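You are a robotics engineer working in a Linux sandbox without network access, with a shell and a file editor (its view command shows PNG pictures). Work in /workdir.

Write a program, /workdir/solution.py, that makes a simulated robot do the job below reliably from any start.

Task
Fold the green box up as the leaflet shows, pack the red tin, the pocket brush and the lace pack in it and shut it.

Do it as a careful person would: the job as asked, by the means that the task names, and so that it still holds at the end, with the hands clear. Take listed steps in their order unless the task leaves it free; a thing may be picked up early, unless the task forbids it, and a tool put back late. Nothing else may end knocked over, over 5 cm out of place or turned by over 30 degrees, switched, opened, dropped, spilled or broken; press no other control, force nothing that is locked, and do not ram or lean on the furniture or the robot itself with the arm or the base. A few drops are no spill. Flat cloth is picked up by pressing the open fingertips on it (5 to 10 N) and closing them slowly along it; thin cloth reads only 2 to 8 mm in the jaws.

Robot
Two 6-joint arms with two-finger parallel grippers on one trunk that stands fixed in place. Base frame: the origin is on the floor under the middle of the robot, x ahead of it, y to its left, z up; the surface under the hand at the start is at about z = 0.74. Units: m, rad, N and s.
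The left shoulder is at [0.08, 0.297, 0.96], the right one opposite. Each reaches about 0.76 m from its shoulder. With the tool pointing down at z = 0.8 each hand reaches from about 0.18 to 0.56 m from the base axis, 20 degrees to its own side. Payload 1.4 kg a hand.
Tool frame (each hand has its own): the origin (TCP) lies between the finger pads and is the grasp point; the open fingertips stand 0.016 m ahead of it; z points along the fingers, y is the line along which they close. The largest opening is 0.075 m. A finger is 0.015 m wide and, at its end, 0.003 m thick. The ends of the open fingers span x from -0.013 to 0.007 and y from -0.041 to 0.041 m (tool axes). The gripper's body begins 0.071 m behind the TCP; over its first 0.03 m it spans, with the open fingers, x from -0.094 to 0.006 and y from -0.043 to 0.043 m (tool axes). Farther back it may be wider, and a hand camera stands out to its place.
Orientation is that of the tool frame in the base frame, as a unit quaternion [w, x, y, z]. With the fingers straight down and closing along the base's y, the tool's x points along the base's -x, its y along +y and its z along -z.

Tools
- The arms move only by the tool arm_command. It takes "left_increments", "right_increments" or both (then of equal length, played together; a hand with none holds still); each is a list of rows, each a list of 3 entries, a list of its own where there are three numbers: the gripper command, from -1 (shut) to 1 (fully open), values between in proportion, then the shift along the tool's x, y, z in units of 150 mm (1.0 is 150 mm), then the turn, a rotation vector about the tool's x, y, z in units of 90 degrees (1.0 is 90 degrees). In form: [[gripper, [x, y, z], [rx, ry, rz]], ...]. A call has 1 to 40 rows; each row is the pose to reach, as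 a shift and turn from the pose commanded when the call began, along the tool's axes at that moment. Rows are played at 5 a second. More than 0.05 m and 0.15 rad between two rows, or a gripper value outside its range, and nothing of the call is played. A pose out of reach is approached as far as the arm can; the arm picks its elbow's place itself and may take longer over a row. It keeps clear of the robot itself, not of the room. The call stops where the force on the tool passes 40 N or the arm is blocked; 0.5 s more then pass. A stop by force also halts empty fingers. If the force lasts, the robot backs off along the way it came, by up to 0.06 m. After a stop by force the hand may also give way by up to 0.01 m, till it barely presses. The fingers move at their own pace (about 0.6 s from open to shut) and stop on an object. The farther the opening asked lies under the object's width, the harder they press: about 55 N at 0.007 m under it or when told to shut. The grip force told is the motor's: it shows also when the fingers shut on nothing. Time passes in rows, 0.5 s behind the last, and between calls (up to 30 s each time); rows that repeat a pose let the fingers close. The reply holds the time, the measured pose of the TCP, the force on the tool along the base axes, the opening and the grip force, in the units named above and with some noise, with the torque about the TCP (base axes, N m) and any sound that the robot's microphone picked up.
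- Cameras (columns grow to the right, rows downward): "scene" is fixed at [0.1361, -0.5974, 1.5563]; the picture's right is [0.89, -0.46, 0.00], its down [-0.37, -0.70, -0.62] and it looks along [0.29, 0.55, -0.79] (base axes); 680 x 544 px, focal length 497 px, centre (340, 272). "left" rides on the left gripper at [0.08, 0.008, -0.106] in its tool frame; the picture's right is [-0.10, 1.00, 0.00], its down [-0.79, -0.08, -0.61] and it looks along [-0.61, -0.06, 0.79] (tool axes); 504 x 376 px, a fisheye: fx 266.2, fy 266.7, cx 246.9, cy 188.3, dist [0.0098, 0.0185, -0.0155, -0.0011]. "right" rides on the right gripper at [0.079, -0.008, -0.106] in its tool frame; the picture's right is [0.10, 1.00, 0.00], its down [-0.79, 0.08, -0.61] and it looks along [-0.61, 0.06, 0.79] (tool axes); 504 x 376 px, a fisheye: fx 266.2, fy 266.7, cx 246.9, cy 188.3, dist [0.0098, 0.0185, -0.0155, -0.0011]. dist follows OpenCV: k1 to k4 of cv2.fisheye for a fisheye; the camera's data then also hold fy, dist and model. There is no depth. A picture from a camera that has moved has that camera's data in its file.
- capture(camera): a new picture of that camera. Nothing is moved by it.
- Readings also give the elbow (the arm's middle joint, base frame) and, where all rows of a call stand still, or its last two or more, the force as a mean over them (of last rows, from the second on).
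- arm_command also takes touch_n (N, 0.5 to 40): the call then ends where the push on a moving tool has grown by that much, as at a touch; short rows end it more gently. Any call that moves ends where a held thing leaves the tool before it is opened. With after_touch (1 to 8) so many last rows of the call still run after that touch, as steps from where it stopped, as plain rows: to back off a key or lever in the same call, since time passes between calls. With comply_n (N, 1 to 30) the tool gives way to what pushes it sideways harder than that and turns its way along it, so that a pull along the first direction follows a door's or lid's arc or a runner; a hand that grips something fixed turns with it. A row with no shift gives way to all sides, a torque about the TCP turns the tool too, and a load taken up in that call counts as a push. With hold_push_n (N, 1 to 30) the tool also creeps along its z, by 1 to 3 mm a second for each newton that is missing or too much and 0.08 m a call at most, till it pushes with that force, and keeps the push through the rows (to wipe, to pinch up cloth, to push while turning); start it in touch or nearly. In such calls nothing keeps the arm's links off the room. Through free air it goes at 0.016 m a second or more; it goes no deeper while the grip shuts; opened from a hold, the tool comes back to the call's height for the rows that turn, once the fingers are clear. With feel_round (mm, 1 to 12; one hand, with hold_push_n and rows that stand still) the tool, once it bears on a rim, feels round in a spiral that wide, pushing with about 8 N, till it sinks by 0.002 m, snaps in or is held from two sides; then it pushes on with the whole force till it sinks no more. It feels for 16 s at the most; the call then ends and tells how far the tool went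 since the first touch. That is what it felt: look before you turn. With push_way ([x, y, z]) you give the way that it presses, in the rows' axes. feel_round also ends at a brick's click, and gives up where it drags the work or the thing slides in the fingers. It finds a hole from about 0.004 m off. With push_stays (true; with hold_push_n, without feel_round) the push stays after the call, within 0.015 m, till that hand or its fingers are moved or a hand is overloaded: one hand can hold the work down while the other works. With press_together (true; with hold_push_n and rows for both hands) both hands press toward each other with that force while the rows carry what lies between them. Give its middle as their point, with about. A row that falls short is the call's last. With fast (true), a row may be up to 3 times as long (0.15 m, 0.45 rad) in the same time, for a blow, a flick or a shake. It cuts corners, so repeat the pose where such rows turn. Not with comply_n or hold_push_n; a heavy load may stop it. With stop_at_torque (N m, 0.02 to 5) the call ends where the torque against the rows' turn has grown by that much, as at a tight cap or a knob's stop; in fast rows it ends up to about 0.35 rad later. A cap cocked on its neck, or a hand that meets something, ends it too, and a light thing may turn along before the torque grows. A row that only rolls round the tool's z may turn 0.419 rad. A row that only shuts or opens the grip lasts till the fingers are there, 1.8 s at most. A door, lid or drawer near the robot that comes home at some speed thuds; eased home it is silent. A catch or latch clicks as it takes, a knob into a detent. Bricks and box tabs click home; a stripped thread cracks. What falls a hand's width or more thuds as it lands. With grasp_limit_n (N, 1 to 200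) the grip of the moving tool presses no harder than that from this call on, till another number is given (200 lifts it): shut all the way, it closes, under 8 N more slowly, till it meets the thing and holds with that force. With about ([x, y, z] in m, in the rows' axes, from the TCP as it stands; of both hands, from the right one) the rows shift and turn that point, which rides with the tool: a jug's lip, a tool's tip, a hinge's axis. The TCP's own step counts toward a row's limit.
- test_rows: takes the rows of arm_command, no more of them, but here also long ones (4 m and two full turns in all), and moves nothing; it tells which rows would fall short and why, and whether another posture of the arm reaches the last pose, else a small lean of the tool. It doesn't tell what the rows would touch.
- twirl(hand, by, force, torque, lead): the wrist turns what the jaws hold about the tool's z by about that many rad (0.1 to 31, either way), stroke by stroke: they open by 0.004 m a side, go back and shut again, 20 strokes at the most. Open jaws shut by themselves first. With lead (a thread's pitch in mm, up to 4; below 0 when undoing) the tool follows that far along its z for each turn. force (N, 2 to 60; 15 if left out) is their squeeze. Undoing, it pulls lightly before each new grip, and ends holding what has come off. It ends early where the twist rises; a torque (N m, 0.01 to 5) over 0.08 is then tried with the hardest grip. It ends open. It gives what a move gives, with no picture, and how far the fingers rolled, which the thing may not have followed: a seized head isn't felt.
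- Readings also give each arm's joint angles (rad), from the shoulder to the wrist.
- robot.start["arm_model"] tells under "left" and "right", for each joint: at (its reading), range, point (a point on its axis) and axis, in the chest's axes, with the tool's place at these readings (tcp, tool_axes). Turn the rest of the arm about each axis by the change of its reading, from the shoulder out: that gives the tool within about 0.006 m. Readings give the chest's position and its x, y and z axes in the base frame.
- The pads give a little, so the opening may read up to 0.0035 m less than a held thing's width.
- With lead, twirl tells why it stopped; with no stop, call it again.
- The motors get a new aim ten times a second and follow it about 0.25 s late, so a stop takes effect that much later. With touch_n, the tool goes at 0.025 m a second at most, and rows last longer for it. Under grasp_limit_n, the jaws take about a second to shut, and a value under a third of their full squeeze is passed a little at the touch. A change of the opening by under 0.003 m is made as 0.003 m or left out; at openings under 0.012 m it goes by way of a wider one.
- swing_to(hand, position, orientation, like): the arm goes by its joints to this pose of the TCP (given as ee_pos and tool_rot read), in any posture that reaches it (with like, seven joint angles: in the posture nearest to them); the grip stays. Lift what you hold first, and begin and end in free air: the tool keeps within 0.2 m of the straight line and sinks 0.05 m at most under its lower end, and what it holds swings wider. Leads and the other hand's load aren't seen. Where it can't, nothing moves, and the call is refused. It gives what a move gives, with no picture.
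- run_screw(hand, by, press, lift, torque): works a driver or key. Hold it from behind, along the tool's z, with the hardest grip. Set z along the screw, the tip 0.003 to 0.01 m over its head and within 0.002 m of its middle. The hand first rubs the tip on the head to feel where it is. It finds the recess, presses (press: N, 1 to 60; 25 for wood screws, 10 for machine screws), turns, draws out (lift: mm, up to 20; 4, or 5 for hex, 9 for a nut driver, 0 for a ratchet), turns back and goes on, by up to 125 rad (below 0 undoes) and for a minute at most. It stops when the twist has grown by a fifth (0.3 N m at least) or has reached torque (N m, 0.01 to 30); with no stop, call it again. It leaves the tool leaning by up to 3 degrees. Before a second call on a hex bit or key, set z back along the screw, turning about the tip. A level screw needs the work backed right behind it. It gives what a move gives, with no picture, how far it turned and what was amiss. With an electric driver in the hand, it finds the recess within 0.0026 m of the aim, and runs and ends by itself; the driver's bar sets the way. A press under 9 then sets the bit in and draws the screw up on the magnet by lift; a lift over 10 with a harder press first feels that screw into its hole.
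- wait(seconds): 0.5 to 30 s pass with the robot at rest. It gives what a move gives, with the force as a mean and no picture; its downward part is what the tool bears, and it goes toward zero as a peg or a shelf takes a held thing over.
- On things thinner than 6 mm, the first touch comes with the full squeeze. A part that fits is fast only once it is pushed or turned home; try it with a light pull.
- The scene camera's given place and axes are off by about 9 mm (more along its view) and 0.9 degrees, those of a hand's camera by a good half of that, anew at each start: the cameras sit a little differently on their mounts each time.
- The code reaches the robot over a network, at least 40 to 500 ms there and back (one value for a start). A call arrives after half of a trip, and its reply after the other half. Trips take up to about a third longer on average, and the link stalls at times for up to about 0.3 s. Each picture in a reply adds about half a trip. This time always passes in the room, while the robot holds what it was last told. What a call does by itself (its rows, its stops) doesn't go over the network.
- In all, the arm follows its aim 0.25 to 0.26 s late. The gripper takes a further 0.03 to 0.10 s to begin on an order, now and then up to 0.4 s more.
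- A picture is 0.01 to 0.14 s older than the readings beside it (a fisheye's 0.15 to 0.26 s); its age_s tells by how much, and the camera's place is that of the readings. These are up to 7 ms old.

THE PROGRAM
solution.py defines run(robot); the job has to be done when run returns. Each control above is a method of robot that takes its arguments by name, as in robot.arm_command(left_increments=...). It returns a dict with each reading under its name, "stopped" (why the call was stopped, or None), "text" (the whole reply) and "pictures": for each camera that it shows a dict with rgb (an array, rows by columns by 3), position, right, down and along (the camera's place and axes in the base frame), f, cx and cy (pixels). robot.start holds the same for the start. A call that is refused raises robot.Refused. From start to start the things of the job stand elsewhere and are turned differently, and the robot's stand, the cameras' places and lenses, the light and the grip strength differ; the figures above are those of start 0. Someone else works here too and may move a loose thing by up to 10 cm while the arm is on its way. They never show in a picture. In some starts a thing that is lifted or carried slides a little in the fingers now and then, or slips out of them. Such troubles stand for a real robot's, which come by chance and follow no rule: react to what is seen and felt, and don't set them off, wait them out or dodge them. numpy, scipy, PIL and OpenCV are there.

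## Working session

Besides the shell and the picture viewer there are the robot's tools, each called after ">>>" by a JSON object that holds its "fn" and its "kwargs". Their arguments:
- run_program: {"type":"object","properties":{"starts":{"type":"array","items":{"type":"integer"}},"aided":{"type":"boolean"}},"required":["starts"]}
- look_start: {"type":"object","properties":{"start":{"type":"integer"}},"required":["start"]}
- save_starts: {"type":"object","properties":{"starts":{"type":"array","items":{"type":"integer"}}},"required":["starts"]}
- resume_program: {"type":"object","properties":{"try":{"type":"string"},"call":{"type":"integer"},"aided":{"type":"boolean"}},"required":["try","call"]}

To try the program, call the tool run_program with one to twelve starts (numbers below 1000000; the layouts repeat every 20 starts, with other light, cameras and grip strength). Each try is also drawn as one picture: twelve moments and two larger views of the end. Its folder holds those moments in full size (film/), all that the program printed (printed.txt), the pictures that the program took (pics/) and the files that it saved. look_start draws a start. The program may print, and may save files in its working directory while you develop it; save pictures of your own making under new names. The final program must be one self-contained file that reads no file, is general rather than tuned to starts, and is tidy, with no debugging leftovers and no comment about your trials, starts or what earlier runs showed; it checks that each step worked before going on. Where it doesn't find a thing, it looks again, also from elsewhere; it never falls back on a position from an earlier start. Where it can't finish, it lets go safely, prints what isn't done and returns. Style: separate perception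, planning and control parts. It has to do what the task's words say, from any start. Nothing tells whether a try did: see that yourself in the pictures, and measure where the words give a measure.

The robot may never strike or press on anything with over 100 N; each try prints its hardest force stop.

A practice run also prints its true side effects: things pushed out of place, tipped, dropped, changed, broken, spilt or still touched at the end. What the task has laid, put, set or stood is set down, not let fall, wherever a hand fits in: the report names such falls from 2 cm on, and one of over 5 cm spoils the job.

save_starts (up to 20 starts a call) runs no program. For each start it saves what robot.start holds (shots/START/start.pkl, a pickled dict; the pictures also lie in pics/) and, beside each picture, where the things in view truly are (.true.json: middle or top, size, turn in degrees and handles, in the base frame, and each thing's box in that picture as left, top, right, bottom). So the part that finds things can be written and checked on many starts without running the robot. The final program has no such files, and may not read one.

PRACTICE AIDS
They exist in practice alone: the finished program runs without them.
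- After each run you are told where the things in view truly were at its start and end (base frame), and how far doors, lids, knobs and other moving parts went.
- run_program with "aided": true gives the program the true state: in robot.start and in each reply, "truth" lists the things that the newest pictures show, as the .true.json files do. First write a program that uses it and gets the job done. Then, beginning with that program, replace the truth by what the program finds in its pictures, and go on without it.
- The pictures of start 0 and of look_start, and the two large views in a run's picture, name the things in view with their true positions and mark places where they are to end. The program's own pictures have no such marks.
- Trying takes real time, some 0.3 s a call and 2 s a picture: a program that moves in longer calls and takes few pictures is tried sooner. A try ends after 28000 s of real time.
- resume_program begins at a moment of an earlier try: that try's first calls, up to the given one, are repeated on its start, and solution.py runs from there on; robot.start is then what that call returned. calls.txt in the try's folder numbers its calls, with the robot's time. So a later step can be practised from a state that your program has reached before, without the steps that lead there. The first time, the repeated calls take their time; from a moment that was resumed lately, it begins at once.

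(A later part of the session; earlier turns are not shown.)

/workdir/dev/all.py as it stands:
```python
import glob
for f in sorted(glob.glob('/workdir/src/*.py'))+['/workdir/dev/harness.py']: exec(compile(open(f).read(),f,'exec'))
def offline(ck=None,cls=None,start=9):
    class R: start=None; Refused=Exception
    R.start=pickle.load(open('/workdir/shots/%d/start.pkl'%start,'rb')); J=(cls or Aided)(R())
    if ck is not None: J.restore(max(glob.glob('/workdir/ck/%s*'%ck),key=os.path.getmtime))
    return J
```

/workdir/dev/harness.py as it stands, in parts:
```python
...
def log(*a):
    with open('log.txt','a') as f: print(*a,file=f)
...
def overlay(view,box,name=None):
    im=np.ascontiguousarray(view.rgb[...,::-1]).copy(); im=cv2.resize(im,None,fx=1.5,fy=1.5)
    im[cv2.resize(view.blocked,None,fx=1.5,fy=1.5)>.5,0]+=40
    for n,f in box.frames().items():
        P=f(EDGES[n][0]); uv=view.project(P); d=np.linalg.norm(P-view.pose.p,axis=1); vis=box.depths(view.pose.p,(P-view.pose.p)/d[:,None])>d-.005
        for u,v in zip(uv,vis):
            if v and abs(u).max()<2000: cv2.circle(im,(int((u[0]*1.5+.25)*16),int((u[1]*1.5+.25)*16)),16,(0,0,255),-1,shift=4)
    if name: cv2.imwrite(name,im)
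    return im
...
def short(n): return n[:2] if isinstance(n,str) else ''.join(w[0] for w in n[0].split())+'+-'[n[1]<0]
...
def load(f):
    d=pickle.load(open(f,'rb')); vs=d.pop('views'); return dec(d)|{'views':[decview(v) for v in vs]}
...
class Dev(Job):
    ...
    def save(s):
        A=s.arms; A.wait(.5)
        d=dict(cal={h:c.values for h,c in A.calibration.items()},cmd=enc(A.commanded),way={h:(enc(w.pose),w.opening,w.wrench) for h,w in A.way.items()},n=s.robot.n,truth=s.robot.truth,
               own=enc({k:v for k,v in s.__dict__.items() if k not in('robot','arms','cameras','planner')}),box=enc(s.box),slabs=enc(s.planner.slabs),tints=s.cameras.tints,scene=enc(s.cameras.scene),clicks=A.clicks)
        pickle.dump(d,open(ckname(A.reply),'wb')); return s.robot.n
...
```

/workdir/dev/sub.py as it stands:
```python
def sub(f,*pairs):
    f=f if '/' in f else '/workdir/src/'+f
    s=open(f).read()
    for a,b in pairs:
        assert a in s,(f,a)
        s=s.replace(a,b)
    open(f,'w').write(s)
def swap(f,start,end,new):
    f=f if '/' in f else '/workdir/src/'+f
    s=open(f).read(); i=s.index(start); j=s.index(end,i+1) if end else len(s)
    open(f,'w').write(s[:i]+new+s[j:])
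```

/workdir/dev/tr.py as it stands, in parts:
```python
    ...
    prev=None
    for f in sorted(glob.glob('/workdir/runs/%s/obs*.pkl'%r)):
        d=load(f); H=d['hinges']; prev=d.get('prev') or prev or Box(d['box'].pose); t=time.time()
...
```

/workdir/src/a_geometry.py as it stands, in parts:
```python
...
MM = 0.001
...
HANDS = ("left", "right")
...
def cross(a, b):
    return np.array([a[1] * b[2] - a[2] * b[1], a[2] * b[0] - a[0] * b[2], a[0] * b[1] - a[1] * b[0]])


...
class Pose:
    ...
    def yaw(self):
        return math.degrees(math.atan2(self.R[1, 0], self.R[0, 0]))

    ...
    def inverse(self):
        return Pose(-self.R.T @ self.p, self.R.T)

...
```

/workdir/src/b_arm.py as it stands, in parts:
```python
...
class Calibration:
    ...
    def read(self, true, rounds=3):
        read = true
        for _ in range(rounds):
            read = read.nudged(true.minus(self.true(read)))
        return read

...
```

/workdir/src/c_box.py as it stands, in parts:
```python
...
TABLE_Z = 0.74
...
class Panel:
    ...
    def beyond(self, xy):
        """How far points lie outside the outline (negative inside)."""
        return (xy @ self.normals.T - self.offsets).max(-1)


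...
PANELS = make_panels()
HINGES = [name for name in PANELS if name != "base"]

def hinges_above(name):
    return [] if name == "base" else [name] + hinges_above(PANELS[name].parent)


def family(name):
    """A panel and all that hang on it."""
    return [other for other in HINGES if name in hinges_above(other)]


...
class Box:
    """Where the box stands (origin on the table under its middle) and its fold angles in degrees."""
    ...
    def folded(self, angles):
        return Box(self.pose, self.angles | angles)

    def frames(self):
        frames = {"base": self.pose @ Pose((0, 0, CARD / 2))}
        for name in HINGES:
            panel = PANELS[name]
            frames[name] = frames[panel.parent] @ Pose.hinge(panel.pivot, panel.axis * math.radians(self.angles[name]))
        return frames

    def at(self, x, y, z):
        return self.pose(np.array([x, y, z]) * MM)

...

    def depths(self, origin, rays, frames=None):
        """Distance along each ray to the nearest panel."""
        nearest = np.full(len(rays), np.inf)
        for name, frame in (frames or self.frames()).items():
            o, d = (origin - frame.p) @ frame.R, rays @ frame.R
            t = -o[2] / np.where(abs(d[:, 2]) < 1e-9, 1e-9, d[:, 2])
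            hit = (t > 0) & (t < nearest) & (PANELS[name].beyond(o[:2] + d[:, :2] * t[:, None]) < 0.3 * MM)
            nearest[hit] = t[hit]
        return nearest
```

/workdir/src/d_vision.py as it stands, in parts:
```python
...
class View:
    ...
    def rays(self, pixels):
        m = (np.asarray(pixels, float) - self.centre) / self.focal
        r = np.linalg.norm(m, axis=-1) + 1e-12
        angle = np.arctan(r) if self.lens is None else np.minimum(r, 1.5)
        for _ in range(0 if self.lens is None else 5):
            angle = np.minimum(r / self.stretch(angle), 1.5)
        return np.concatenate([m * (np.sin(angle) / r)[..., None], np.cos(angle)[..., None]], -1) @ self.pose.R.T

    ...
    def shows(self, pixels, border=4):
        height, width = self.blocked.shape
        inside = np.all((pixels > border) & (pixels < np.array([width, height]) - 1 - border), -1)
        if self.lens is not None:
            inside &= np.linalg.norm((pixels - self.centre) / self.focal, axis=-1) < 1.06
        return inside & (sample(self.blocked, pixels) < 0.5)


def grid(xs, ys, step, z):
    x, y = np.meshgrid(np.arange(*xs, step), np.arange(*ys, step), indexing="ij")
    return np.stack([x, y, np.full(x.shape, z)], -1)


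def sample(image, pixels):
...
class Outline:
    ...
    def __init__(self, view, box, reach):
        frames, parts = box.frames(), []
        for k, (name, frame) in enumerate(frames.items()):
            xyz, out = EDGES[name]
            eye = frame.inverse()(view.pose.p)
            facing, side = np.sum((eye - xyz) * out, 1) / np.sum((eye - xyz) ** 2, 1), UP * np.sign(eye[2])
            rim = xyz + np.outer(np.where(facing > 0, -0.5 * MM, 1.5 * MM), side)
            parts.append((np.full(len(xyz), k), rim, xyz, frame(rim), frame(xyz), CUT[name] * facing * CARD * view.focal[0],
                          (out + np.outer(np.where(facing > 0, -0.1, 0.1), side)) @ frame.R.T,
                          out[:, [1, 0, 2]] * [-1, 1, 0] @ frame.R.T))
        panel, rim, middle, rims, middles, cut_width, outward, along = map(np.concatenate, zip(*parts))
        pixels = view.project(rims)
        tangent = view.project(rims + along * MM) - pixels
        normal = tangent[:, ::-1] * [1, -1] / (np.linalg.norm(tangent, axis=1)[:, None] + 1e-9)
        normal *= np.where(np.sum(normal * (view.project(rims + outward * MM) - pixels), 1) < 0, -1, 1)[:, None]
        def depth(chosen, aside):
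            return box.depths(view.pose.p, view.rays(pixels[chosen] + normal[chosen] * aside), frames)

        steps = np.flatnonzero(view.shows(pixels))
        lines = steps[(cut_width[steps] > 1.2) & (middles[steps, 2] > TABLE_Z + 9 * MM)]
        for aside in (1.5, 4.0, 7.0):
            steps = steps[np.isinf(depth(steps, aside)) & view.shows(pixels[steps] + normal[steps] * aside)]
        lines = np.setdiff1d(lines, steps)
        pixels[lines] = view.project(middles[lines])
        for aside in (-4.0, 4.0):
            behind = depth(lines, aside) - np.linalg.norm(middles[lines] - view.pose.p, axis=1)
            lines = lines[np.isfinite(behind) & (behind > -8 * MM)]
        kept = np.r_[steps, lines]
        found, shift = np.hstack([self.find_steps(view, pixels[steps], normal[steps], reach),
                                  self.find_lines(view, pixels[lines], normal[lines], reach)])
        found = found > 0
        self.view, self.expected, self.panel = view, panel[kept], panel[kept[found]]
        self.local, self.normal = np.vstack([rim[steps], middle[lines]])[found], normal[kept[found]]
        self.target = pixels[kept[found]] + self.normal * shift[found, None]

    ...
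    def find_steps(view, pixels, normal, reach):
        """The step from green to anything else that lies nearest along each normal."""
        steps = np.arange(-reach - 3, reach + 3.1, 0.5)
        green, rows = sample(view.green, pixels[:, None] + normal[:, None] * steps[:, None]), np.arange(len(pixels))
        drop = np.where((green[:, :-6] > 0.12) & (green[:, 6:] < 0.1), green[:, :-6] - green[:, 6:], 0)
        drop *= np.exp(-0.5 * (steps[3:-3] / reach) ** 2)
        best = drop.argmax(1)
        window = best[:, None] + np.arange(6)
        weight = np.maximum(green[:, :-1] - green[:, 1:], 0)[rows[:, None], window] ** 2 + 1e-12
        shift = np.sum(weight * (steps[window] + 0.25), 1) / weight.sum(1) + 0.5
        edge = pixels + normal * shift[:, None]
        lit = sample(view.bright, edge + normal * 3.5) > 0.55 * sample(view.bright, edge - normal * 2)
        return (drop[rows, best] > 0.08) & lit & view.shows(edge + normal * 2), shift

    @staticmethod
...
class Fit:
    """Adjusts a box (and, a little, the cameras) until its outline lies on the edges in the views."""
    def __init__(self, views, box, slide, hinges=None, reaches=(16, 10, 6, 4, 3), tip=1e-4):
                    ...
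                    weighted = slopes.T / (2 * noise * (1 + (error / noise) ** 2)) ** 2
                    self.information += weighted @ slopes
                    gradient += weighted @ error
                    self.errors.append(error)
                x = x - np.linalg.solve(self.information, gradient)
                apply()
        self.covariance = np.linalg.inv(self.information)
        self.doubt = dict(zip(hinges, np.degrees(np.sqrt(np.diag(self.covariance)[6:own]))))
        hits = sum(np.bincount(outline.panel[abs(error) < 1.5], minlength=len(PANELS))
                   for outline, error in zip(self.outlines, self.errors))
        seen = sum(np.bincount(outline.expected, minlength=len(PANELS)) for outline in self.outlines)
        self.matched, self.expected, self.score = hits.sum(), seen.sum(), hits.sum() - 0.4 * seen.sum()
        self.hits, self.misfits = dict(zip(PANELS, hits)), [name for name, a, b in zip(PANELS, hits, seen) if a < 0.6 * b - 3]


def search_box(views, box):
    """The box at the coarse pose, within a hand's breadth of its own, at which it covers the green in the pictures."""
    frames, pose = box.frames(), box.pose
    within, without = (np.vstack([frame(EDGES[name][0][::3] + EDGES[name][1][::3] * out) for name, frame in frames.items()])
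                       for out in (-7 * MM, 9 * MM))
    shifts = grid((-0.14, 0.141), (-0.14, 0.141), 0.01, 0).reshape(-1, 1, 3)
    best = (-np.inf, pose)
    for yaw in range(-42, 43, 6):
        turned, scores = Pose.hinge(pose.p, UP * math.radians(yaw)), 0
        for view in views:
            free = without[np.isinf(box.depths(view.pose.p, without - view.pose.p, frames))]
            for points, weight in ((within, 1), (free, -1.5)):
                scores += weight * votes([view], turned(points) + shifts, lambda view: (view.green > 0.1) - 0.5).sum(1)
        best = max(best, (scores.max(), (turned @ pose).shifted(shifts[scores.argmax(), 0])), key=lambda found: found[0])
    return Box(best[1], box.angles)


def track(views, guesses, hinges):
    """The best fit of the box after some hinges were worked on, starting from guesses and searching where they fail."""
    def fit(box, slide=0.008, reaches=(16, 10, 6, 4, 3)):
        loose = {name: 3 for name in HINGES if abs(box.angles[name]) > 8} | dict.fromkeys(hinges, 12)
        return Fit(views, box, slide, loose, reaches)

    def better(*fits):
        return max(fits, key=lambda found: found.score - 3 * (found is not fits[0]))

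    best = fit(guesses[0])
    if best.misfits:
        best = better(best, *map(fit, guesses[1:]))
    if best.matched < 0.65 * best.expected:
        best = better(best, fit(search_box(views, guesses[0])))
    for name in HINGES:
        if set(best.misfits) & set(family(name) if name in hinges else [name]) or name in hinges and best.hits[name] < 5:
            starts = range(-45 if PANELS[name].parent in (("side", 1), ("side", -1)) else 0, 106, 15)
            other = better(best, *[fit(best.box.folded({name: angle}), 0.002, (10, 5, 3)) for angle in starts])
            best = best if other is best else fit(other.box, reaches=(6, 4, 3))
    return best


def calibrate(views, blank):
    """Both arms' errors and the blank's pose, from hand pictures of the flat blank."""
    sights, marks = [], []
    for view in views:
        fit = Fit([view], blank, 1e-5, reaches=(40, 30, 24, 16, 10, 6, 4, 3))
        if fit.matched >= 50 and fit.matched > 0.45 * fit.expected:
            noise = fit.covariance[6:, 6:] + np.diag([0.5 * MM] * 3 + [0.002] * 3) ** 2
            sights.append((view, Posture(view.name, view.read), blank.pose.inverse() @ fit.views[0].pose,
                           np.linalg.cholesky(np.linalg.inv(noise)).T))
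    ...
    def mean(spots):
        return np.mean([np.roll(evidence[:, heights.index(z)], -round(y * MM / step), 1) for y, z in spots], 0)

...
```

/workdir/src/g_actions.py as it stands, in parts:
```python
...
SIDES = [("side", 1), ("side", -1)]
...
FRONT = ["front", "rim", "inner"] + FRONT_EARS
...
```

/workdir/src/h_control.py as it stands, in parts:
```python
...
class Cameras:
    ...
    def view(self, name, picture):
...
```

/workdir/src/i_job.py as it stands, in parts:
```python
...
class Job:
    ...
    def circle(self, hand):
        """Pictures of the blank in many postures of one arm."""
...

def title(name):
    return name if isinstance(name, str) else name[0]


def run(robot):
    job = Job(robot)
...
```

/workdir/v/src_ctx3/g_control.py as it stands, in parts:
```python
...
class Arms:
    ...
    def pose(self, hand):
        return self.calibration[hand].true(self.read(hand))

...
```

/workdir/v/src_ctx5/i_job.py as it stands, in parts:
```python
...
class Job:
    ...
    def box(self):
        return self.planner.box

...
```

```bash
cd /workdir && cat > dev/sh.py <<'E'
exec(open('/workdir/dev/all.py').read())
def show(F,name='/tmp/o.png',k=1.5,views=None):
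    ims=[]
    for i,(o,e) in enumerate(zip(F.outlines,F.errors)):
        if views is not None and i not in views: continue
        v=o.view; im=cv2.resize(np.ascontiguousarray(v.rgb[...,::-1]),None,fx=k,fy=k,interpolation=cv2.INTER_CUBIC)
        b=cv2.resize(v.blocked,None,fx=k,fy=k)>.5; im[b,0]=np.minimum(im[b,0].astype(int)+50,255)
        def dot(u,c): cv2.circle(im,(int(((u[0]+.5)*k-.5)*16),int(((u[1]+.5)*k-.5)*16)),20,c,-1,shift=4)
        for u in o.pixels: dot(u,(0,0,255))
        for u,ee in zip(o.pixels[o.found],e): dot(u,(255,255,0) if abs(ee)<1.5 else (0,200,255))
        ims.append(im)
    H=max(i.shape[0] for i in ims); cv2.imwrite(name,np.hstack([np.pad(i,((0,H-i.shape[0]),(0,0),(0,0))) for i in ims]))
if __name__=='__main__':
    d=load('/workdir/runs/%s.pkl'%sys.argv[1]); ref=d['fit'].folded(d['true'])
    F=Fit(d['views'],ref,.004,reaches=(6,4,3)); print(F.matched,F.expected,F.misfits); show(F,views=[int(a) for a in sys.argv[2].split(',')],k=float(sys.argv[3]))
E
python3 - <<'E'
import sys; sys.path.insert(0,'/workdir/dev')
from sub import *
sub('d_vision.py',("        self.view, self.expected, self.panel = view, panel[kept], panel[kept[found]]\n","        self.view, self.expected, self.panel = view, panel[kept], panel[kept[found]]\n        self.pixels, self.found = pixels[kept], found\n"))
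E
python3 dev/sh.py 046_start0/obs035 0,1 1.7
```

```text
563 782 ['front', ('side', -1), ('front ear', -1), ('back ear', -1)]
```

View /tmp/o.png

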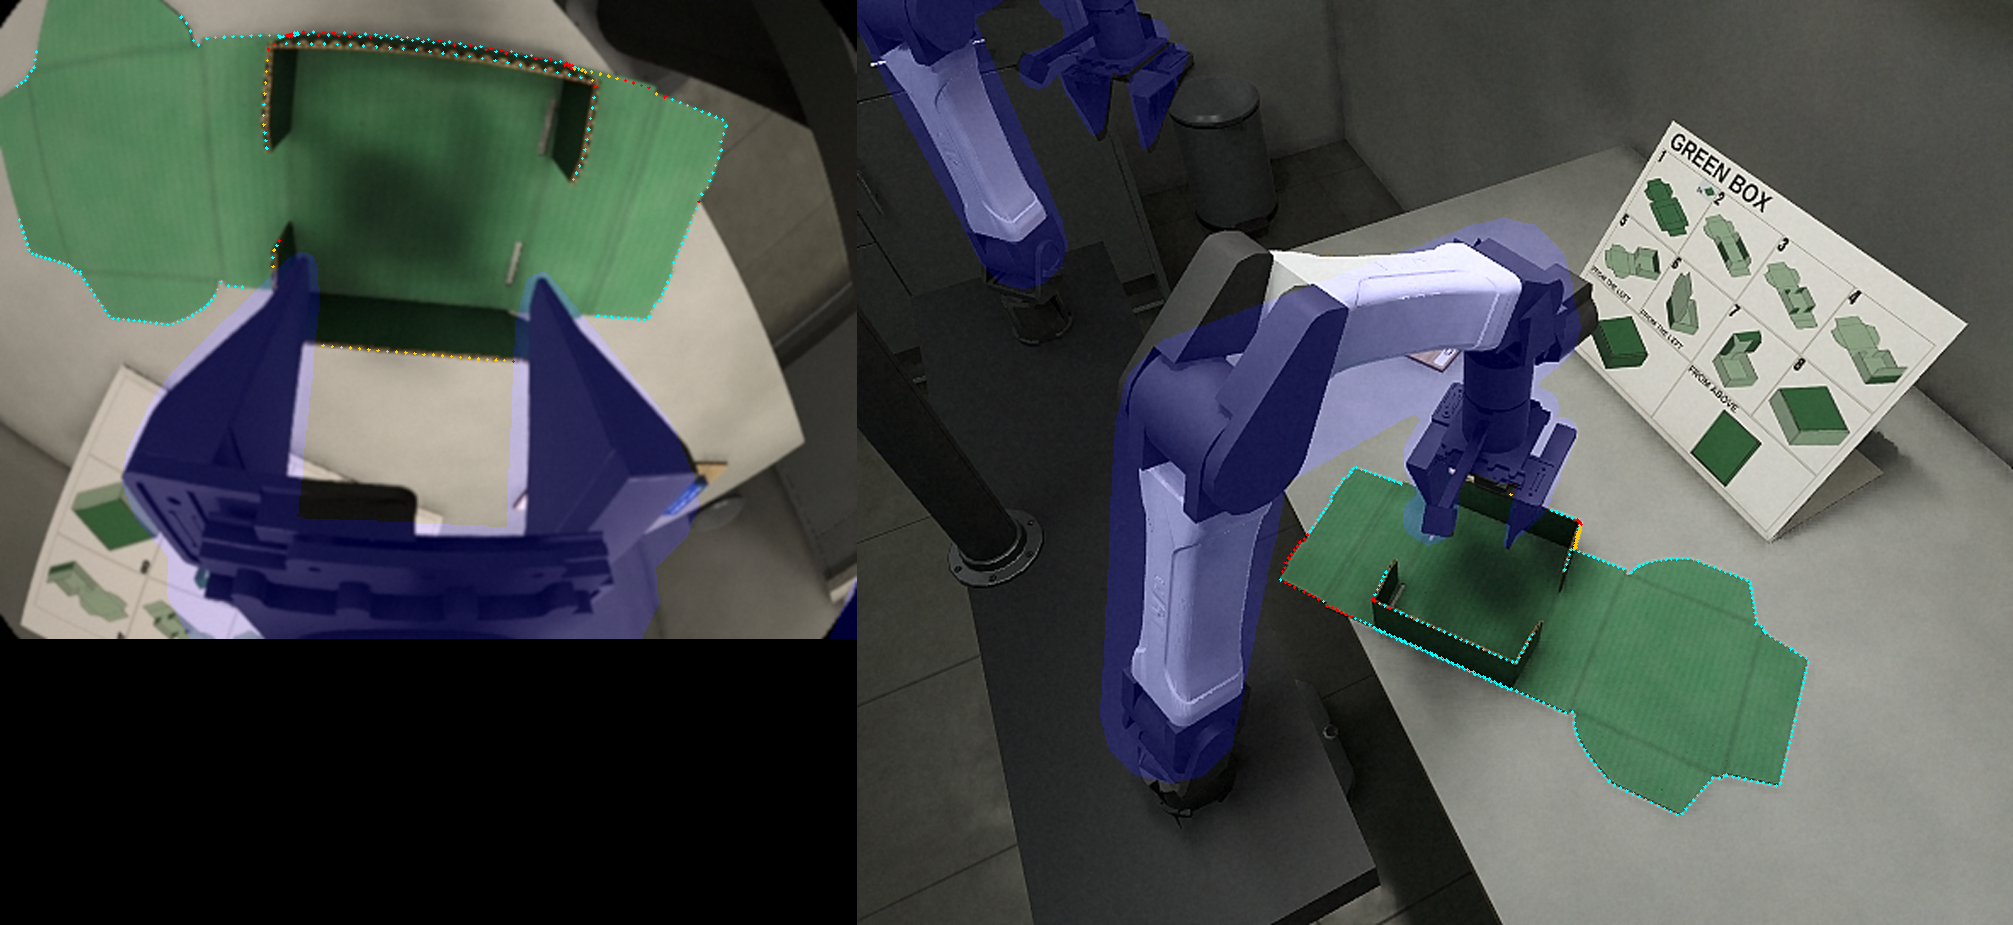

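```bash
cd /workdir && cat > dev/bias.py <<'E'
exec(open('/workdir/dev/all.py').read().replace("exec(compile(open(f).read(),f,'exec'))","exec(compile(open(f).read().replace('        self.pixels, self.found =','        self.dbg=(np.arange(len(kept))<len(steps))[found],cut_width[kept][found],outward[kept][found],rims[kept][found]\\n        self.pixels, self.found ='),f,'exec'))"))
rows=[]
for ri,r in enumerate('046_start0 046_start14 049_start1 049_start6 049_start10 049_start11'.split()):
    for f in sorted(glob.glob('/workdir/runs/%s/obs*.pkl'%r))[::2]:
        d=load(f); ref=d['fit'].folded(d['true']); F=Fit(d['views'],ref,.004,reaches=(6,5,5))
        for o,e in zip(F.outlines,F.errors):
            v=o.view; st,cw,out,P=o.dbg
            if not len(e): continue
            bi=sample(v.bright,o.target-o.normal*3); bo=sample(v.bright,o.target+o.normal*3.5)
            sc=v.focal[0]/np.linalg.norm(P-v.pose.p,axis=1)*MM
            rows.append(np.column_stack([np.full(len(e),ri),np.full(len(e),v.name=='scene'),st,cw,out[:,2],P[:,2]-.74,bi,bo,sc,e,o.panel]))
np.save('/tmp/bias.npy',np.vstack(rows))
E
time python3 dev/bias.py && python3 - <<'E'
import numpy as np
np.set_printoptions(precision=2,suppress=True,linewidth=200)
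D=np.load('/tmp/bias.npy'); ri,sc,st,cw,oz,h,bi,bo,scale,e,pan=D.T; lr=np.log((bo+7)/(bi+7))
for s in (0,1):
  print('scene',s)
  for name,m in (('cw<=0',cw<=0),('cw>0 oz<.5',(cw>0)&(oz<.5)),('cw>0 oz>.5',(cw>0)&(oz>=.5))):
    m=m&(sc==s)&(st==1)
    print(' ',name,m.sum(),' '.join('lr%.1f:%.2f±%.2f(%d,cw%.1f)'%(a,np.median(e[k]),1.48*np.median(abs(e[k]-np.median(e[k]))),k.sum(),np.median(cw[k])) for a in np.arange(-.4,2,.4) for k in [m&(lr>=a)&(lr<a+.4)] if k.sum()>20))
    A=np.column_stack([np.ones(m.sum()),lr[m],np.maximum(cw[m],0)]); w=np.ones(m.sum())
    for _ in range(8): x=np.linalg.lstsq(A*w[:,None],e[m]*w,rcond=None)[0]; w=1/(1+((A@x-e[m])/.7)**2)
    print('     fit',x,1.48*np.median(abs(A@x-e[m])))
  m=(sc==s)&(st==0); print('  lines',m.sum(),np.median(e[m]),1.48*np.median(abs(e[m])))
for r in range(6):
    m=(ri==r)&(sc==0)&(st==1)&(cw<=0); print(r,np.polyfit(lr[m],e[m],1))
E
```

```text
scene 0
  cw<=0 13139 lr-0.4:0.01±1.27(307,cw0.0) lr0.0:-0.01±0.26(9392,cw-1.0) lr0.4:0.12±0.60(1157,cw0.0) lr0.8:0.34±0.84(1584,cw0.0) lr1.2:0.49±0.94(570,cw0.0)
     fit [-0.11  0.31  0.  ] 0.4017289667021769
  cw>0 oz<.5 1885 lr-0.4:0.03±0.56(263,cw1.2) lr0.0:-0.05±0.38(1358,cw0.3) lr0.4:0.13±0.57(133,cw0.7) lr0.8:0.07±0.93(64,cw0.4) lr1.2:-0.45±0.48(38,cw0.5)
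     fit [-0.18 -0.15  0.32] 0.38510844419412854
  cw>0 oz>.5 4238 lr-0.4:1.14±1.53(132,cw3.0) lr0.0:1.03±1.31(350,cw2.6) lr0.4:0.72±0.90(1474,cw2.0) lr0.8:2.01±1.18(1540,cw2.0) lr1.2:2.42±0.47(663,cw1.8) lr1.6:2.40±0.65(39,cw1.9)
     fit [-1.22  1.84  0.7 ] 0.9823075110563614
  lines 1515 0.07462667371114802 0.46912379934918264
scene 1
  cw<=0 8149 lr-0.4:0.04±0.60(102,cw-0.2) lr0.0:-0.04±0.31(4846,cw-0.6) lr0.4:-0.01±0.50(754,cw0.0) lr0.8:0.11±0.50(1232,cw0.0) lr1.2:0.35±0.47(1142,cw0.0) lr1.6:1.50±1.61(21,cw0.0)
     fit [-0.11  0.28  0.  ] 0.3895636883837548
  cw>0 oz<.5 3640 lr-0.4:-0.01±0.85(173,cw0.8) lr0.0:-0.08±0.32(2963,cw0.5) lr0.4:-0.10±0.64(192,cw0.6) lr0.8:0.15±0.64(141,cw0.4) lr1.2:0.10±1.01(78,cw0.2)
     fit [-0.1   0.02 -0.  ] 0.38208867722273043
  cw>0 oz>.5 1813 lr-0.4:1.19±0.40(138,cw1.5) lr0.0:1.10±0.67(128,cw1.3) lr0.4:0.99±0.68(383,cw1.2) lr0.8:1.00±0.55(659,cw1.1) lr1.2:1.60±0.63(389,cw1.1) lr1.6:1.56±0.43(60,cw1.0)
     fit [-0.18  0.5   0.87] 0.49809870305216736
  lines 556 -0.19200411894999359 0.35401287515787505
0 [ 0.83 -0.13]
1 [ 1.33 -0.41]
2 [0.46 0.32]
3 [ 0.84 -0.39]
4 [ 0.66 -0.22]
5 [-0.01 -0.06]
real	0m4.909s
user	0m4.950s
sys	0m0.098s
```

```bash
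cd /workdir && cat > dev/shade.py <<'E'
exec(open('/workdir/dev/all.py').read())
np.set_printoptions(precision=2)
def cast(box,origin,rays):
    nearest=np.full(len(rays),np.inf); nz=np.zeros(len(rays))
    for name,frame in box.frames().items():
        o,d=(origin-frame.p)@frame.R, rays@frame.R
        t=-o[2]/np.where(abs(d[:,2])<1e-9,1e-9,d[:,2])
        hit=(t>0)&(t<nearest)&(PANELS[name].beyond(o[:2]+d[:,:2]*t[:,None])<0); nearest[hit]=t[hit]; nz[hit]=frame.R[2,2]*np.sign(o[2])
    return nearest,nz
for r in '046_start0 046_start14 049_start1 049_start6 049_start10 049_start11'.split():
  for sc in (0,1):
    R=[]
    for f in sorted(glob.glob('/workdir/runs/%s/obs*.pkl'%r)):
        d=load(f); ref=d['fit'].folded(d['true'])
        for v in d['views']:
            if (v.name=='scene')!=sc: continue
            px=np.stack(np.meshgrid(np.arange(0,v.rgb.shape[1],6),np.arange(0,v.rgb.shape[0],6)),-1).reshape(-1,2).astype(float); px=px[v.shows(px)]
            t,nz=cast(ref,v.pose.p,v.rays(px)); g=sample(v.green,px); b=sample(v.bright,px); m=np.isfinite(t)
            if (g>.1).sum()<50: continue
            R.append(np.column_stack([nz[m],b[m]/np.percentile(b[g>.1],85),g[m]]))
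    R=np.vstack(R); print(r[4:],sc,' '.join('%.1f:%s g%.2f'%(a,np.percentile(R[k,1],[10,50,90]),np.percentile(R[k,2],25)) for a,b in((-1,-.2),(-.2,.2),(.2,.6),(.6,.9),(.9,1.1)) for k in [(R[:,0]>=a)&(R[:,0]<b)] if k.sum()>50))
E
python3 dev/shade.py
```

```text
start0 0 -1.0:[0.21 0.25 0.49] g0.19 -0.2:[0.19 0.3  0.53] g0.21 0.2:[0.31 0.41 0.59] g0.22 0.6:[0.17 0.88 1.07] g0.18 0.9:[0.48 0.86 1.05] g0.21
start0 1 -1.0:[0.11 0.26 0.54] g0.04 -0.2:[0.17 0.26 0.45] g0.20 0.9:[0.57 0.93 1.02] g0.22
start14 0 -0.2:[0.23 0.37 0.59] g0.22 0.2:[0.37 0.5  0.61] g0.23 0.9:[0.58 0.89 1.02] g0.20
start14 1 -1.0:[0.13 0.19 0.33] g0.01 -0.2:[0.21 0.32 0.51] g0.21 0.9:[0.65 0.92 1.01] g0.19
start1 0 -0.2:[0.19 0.31 0.55] g0.20 0.2:[0.29 0.61 0.78] g0.20 0.6:[0.68 0.9  0.95] g0.16 0.9:[0.44 0.86 1.02] g0.16
start1 1 -1.0:[0.14 0.26 0.43] g0.09 -0.2:[0.16 0.24 0.4 ] g0.23 0.2:[0.18 0.33 0.56] g0.21 0.9:[0.51 0.94 1.02] g0.18
start6 0 -0.2:[0.24 0.41 0.59] g0.22 0.9:[0.54 0.9  1.02] g0.22
start6 1 -0.2:[0.27 0.45 0.57] g0.21 0.9:[0.73 0.94 1.03] g0.21
start10 0 0.2:[0.32 0.54 0.79] g0.23 0.9:[0.46 0.86 1.03] g0.22
start10 1 0.2:[0.34 0.52 0.73] g0.23 0.9:[0.3  0.92 1.01] g0.20
start11 0 -0.2:[0.18 0.28 0.55] g0.23 0.2:[0.32 0.48 0.6 ] g0.21 0.6:[0.26 0.55 0.83] g0.20 0.9:[0.43 0.86 1.02] g0.21
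start11 1 -0.2:[0.19 0.32 0.68] g0.10 0.2:[0.32 0.49 0.63] g0.18 0.6:[0.27 0.55 0.84] g0.22 0.9:[0.59 0.96 1.01] g0.22
```

```bash
cd /workdir && python3 - <<'E'
import sys; sys.path.insert(0,'/workdir/dev')
from sub import *
swap('c_box.py',"\n    def depths(self",None,'''

def cast(frames, origin, rays):
    """Distance along each ray to the nearest of some panels, and how far the face that it meets looks up."""
    nearest, upness = np.full(len(rays), np.inf), np.zeros(len(rays))
    for name, frame in frames.items():
        o, d = (origin - frame.p) @ frame.R, rays @ frame.R
        t = -o[2] / np.where(abs(d[:, 2]) < 1e-9, 1e-9, d[:, 2])
        hit = (t > 0) & (t < nearest) & (PANELS[name].beyond(o[:2] + d[:, :2] * t[:, None]) < 0.3 * MM)
        nearest[hit], upness[hit] = t[hit], frame.R[2, 2] * np.sign(o[2])
    return nearest, upness


''')
sub('c_box.py',("return (xy @ self.normals.T - self.offsets).max(-1)","return (self.normals @ xy.T - self.offsets[:, None]).max(0)"))
sub('d_vision.py',
("rim = xyz + np.outer(np.where(facing > 0, -0.5 * MM, 1.5 * MM), side)","rim = xyz + np.outer(np.where((facing > 0) & (out @ frame.R[2] < 0.5), -0.5 * MM, 1.5 * MM), side)"),
("return box.depths(view.pose.p, view.rays(pixels[chosen] + normal[chosen] * aside), frames)","return cast(frames, view.pose.p, view.rays(pixels[chosen] + normal[chosen] * aside))[0]"),
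("""        for aside in (-4.0, 4.0):
""","""        for aside in (-4.0, 0.0, 4.0):
"""),
("(behind > -8 * MM)]","(behind > (-8 if aside else -0.8) * MM)]"),
("""        shift = np.sum(weight * (steps[window] + 0.25), 1) / weight.sum(1) + 0.5
        edge = pixels + normal * shift[:, None]
        lit = sample(view.bright, edge + normal * 3.5) > 0.55 * sample(view.bright, edge - normal * 2)
        return (drop[rows, best] > 0.08) & lit & view.shows(edge + normal * 2), shift
""","""        shift = np.sum(weight * (steps[window] + 0.25), 1) / weight.sum(1) + 0.4
        edge = pixels + normal * shift[:, None]
        contrast = np.log((sample(view.bright, edge + normal * 3.5) + 7) / (sample(view.bright, edge - normal * 3) + 7))
        return (drop[rows, best] > 0.08) & (contrast > -0.55) & view.shows(edge + normal * 2), shift + 0.55 * contrast
"""),
("free = without[np.isinf(box.depths(view.pose.p, without - view.pose.p, frames))]","free = without[np.isinf(cast(frames, view.pose.p, without - view.pose.p)[0])]"),
)
swap('d_vision.py',"        hits = sum(np.bincount","def search_box",'''        self.matched = sum(np.sum(abs(error) < 1.5) for error in self.errors)
        self.expected = sum(outline.expected for outline in self.outlines)


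''')
sub('d_vision.py',("self.view, self.expected, self.panel = view, panel[kept], panel[kept[found]]","self.view, self.expected, self.panel = view, len(kept), panel[kept[found]]"))
swap('d_vision.py',"def track(","def calibrate",'''class Shading:
    """Counts the pixels of a view that speak against a state of the box. Card is green, and dark where it stands."""

    def __init__(self, view, box):
        height, width = view.green.shape
        pixels = grid((0, width), (0, height), 4 if view.name in HANDS else 3, 0)[..., :2].reshape(-1, 2).astype(float)
        pixels = pixels[view.shows(pixels)]
        rays = view.rays(pixels)
        aside = box.pose.inverse()(view.pose.p + rays * ((TABLE_Z + 0.03 - view.pose.p[2]) / np.minimum(rays[:, 2:], -1e-3)))
        near = (np.all(abs(aside[:, :2] - [0, 0.07]) < [0.19, 0.31], 1)
                | (np.linalg.norm(np.cross(box.at(0, 80, 70) - view.pose.p, rays), axis=1) < 0.19))
        self.origin, self.rays = view.pose.p, rays[near]
        green, bright = sample(view.green, pixels[near]) > 0.1, sample(view.bright, pixels[near])
        bright = bright / np.percentile(bright[green], 85) if green.any() else bright
        foreign = ~green * np.where(bright > 0.5, 1.0, 0.3)
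        self.costs = green * 1.0, foreign + green * (bright > 0.72) * 0.8, foreign + green * (bright < 0.42) * 0.3

    def cast(self, frames):
        return cast(frames, self.origin, self.rays)

    def cost(self, frames, rest=(np.inf, 0)):
        """`rest` is what was cast for the other panels."""
        depth, upness = self.cast(frames)
        upness = np.where(depth < rest[0], upness, rest[1])
        room, steep, level = self.costs
        share = np.clip((upness - 0.3) / 0.45, 0, 1)
        return np.where(np.isinf(np.minimum(depth, rest[0])), room, steep + share * (level - steep)).sum()


def search_hinge(shadings, box, name):
    """The angle of a hinge that suits the pictures best, and by how much it beats the present one."""
    moved = family(name)
    rests = [shading.cast({key: frame for key, frame in box.frames().items() if key not in moved}) for shading in shadings]
    angles, costs = [box.angles[name], *range(-48 if "ear" in title(name) else 0, 121, 8)], []
    for angle in angles:
        frames = {key: frame for key, frame in box.folded({name: angle}).frames().items() if key in moved}
        costs.append(sum(shading.cost(frames, rest) for shading, rest in zip(shadings, rests)))
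    return angles[np.argmin(costs)], costs[0] - min(costs)


def track(views, guesses, worked, fixed):
    """The best fit of the box after some hinges were worked on, starting from guesses and searching where they fail."""
    def fit(box, reaches=(16, 10, 6, 4, 3)):
        loose = {name: 3 for name in HINGES if abs(box.angles[name]) > 8} | dict.fromkeys(worked, 12)
        return Fit(views, box, 0.008, {name: loose[name] for name in loose if name not in fixed}, reaches)

    def cost(found):
        return sum(shading.cost(found.box.frames()) for shading in shadings) - 0.3 * found.matched

    fits = [fit(guess) for guess in guesses]
    if all(found.matched < 0.6 * found.expected for found in fits):
        fits += [fit(search_box(views, guess)) for guess in guesses]
    shadings = [Shading(view, max(fits, key=lambda found: found.matched).box) for view in views]
    best = min(fits, key=lambda found: cost(found) + 8 * (found is not fits[0]))
    for name in HINGES:
        angle, gain = (0, 0) if name in fixed else search_hinge(shadings, best.box, name)
        if gain > (20 if name in worked else 60) and abs(angle - best.box.angles[name]) > 10:
            best = min(best, fit(best.box.folded({name: angle}), (10, 6, 4, 3)), key=cost)
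    return best


''')
sub('i_job.py',('''def title(name):
    return name if isinstance(name, str) else name[0]


''',''))
sub('c_box.py',('def hinges_above(name):','''def title(name):
    return name if isinstance(name, str) else name[0]


def hinges_above(name):'''))
sub('/workdir/dev/harness.py',("box.depths(view.pose.p,(P-view.pose.p)/d[:,None])","cast(box.frames(),view.pose.p,(P-view.pose.p)/d[:,None])[0]"))
E
grep -n "beyond(\|depths(" src/*.py
cat > dev/tr.py <<'E'
exec(open('/workdir/dev/all.py').read())
N=int(sys.argv[1]); T=[]; Q=[]
for r in sys.argv[2:]:
    prev=None
    for f in sorted(glob.glob('/workdir/runs/%s/obs*.pkl'%r)):
        d=load(f); H=d['hinges']; prev=d.get('prev') or prev or Box(d['box'].pose); t=time.time()
        fixed=d.get('fixed',FRONT+SIDES if prev.angles['front']>84 else [])
        F=track(d['views'][:N],[d['box'],prev],H,fixed); T.append(time.time()-t); ref=d['fit']; tr=d['true']; e=ref.pose.inverse()@F.box.pose
        err={k:F.box.angles[k]-tr[k] for k in HINGES if k in tr and k not in fixed}; Q.append(F.matched/F.expected)
        bad=[k for k in err if abs(err[k])>3 and (k in H or abs(err[k])>6)]; weak=[k for k in H if F.doubt.get(k,0)>2.5]
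        if bad or np.linalg.norm(e.p)>.002 or abs(e.yaw())>.6 or F.matched<.7*F.expected:
            print(r[4:],f[-7:-4],d['tag'][:5],'%d/%d'%(F.matched,F.expected),e.p[:2]*1000,'%.1f'%e.yaw(),' '.join('%s%.0f%+.0f(%.1f)'%(short(k),tr[k],err[k],F.doubt.get(k,0)) for k in bad),'weak',*map(short,weak))
        prev=ref
print(len(T),'mean %.1f max %.1f'%(np.mean(T),max(T)),np.percentile(Q,[0,5,50])*100)
E
(python3 dev/tr.py 3 046_start0 046_start14 > /tmp/a.txt 2>&1 &  python3 dev/tr.py 3 049_start1 049_start6 049_start10 049_start11 > /tmp/b.txt 2>&1; wait); cat /tmp/a.txt /tmp/b.txt
```

```text
src/c_box.py:36:    def beyond(self, xy):
src/c_box.py:140:        hit = (t > 0) & (t < nearest) & (PANELS[name].beyond(o[:2] + d[:, :2] * t[:, None]) < 0.3 * MM)
src/d_vision.py:380:        shape[near] = np.min([panel.beyond(points[near]) for panel in PANELS.values()], 0) < 2 * MM
src/e_planning.py:121:            gap = np.hypot(np.maximum(PANELS[name].beyond(local[:, :2]), 0), local[:, 2]) - CARD / 2
start0 005 swing 603/656 [0.7 0.2] 0.0 fe+-1+122(2.3) weak
start0 031 ear r 537/692 [ 0.3 -0. ] 0.1 be-85+36(11.0) weak be-
start0 033 ear r 699/834 [ 0.1 -0.4] 0.0 fe+85+38(1.6) weak
start0 045 roll  443/680 [ 0.1 -0.1] 0.1 fr90+40(10.7) ri79-7(12.0) in101-82(12.0) fe+90-3(0.7) fe-90-3(1.2) weak in ri fr
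start0 075 drag  549/814 [ 1.8 -0.7] 0.2  weak
start0 079 raise 103/455 [-50.5 -15.1] -37.3 ba64+6(3.5) li3-3(6.1) fl79-7(11.5) be-88-42(1.3) weak ba li fl be+
start14 009 swing 518/664 [ 0.1 -0.2] -0.0 fe+0+3(3.4) weak fe+
51 mean 0.7 max 5.0 [22.6 69.  90.7]
start1 005 swing 579/683 [0.8 0.3] 0.1 fe+-1+123(1.4) weak
start1 007 drag  524/552 [2.9 0.5] 0.1  weak
start1 025 drag  554/733 [0.5 0.3] 0.1 s+89+4(2.1) weak
start1 031 drag  557/711 [0.2 0.3] 0.0 s+89+3(2.1) weak
start1 039 pry r 522/684 [3.1 1.1] -0.0  weak
start1 043 pry r 498/664 [3.1 1.1] -0.0  weak
start1 049 roll  493/677 [ 0.1 -0.2] 0.2 ri75+20(8.0) in104-13(8.0) weak in ri fe+ fe-
start1 051 seat  362/587 [-1.2 -0.1] 0.1  weak
start1 063 press 633/730 [0.3 1.2] 0.1 w+66+3(3.1) weak w+
start1 071 swing 648/768 [0.2 1. ] 0.1 w+70+8(8.2) weak w+
start1 073 press 589/767 [0.4 1.7] 0.0 w+40+3(1.6) weak
start6 011 swing 483/505 [ 0.6 -0.3] 0.3 s-82-6(0.7) weak
start10 009 drag  402/529 [-0.1  0.4] -0.0 s-70-53(0.9) weak
start10 013 drag  416/521 [-0.1  0.3] 0.0 s-69-51(1.0) weak
start11 023 press 535/581 [2.  0.4] 0.2  weak
start11 025 swing 528/565 [2.6 0.7] 0.4  weak fe+
start11 027 press 520/557 [2.9 0.6] 0.4  weak
start11 031 swing 533/611 [2.5 0.6] 0.4 fe+0+120(2.2) weak
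67 mean 0.7 max 5.2 [61.7 73.2 87.4]
```

```bash
cd /workdir && cat > dev/sh2.py <<'E'
__name__='x'; exec(open('/workdir/dev/sh.py').read())
rows=[]
for a in sys.argv[1:]:
    d=load('/workdir/runs/%s.pkl'%a); ref=d['fit'].folded(d['true']) if 'fit' in d else d['box']
    rows.append(np.hstack([cv2.resize(im,None,fx=440/im.shape[0],fy=440/im.shape[0],interpolation=cv2.INTER_AREA)[:440] for im in [overlay(v,ref) for v in d['views'][:3]]]))
W=max(r.shape[1] for r in rows); cv2.imwrite('/tmp/o.png',np.vstack([np.pad(r,((0,0),(0,W-r.shape[1]),(0,0))) for r in rows]))
E
python3 dev/sh2.py 046_start0/obs005 049_start10/obs009 046_start0/obs045 046_start0/obs079
```

```text
(no output)
```

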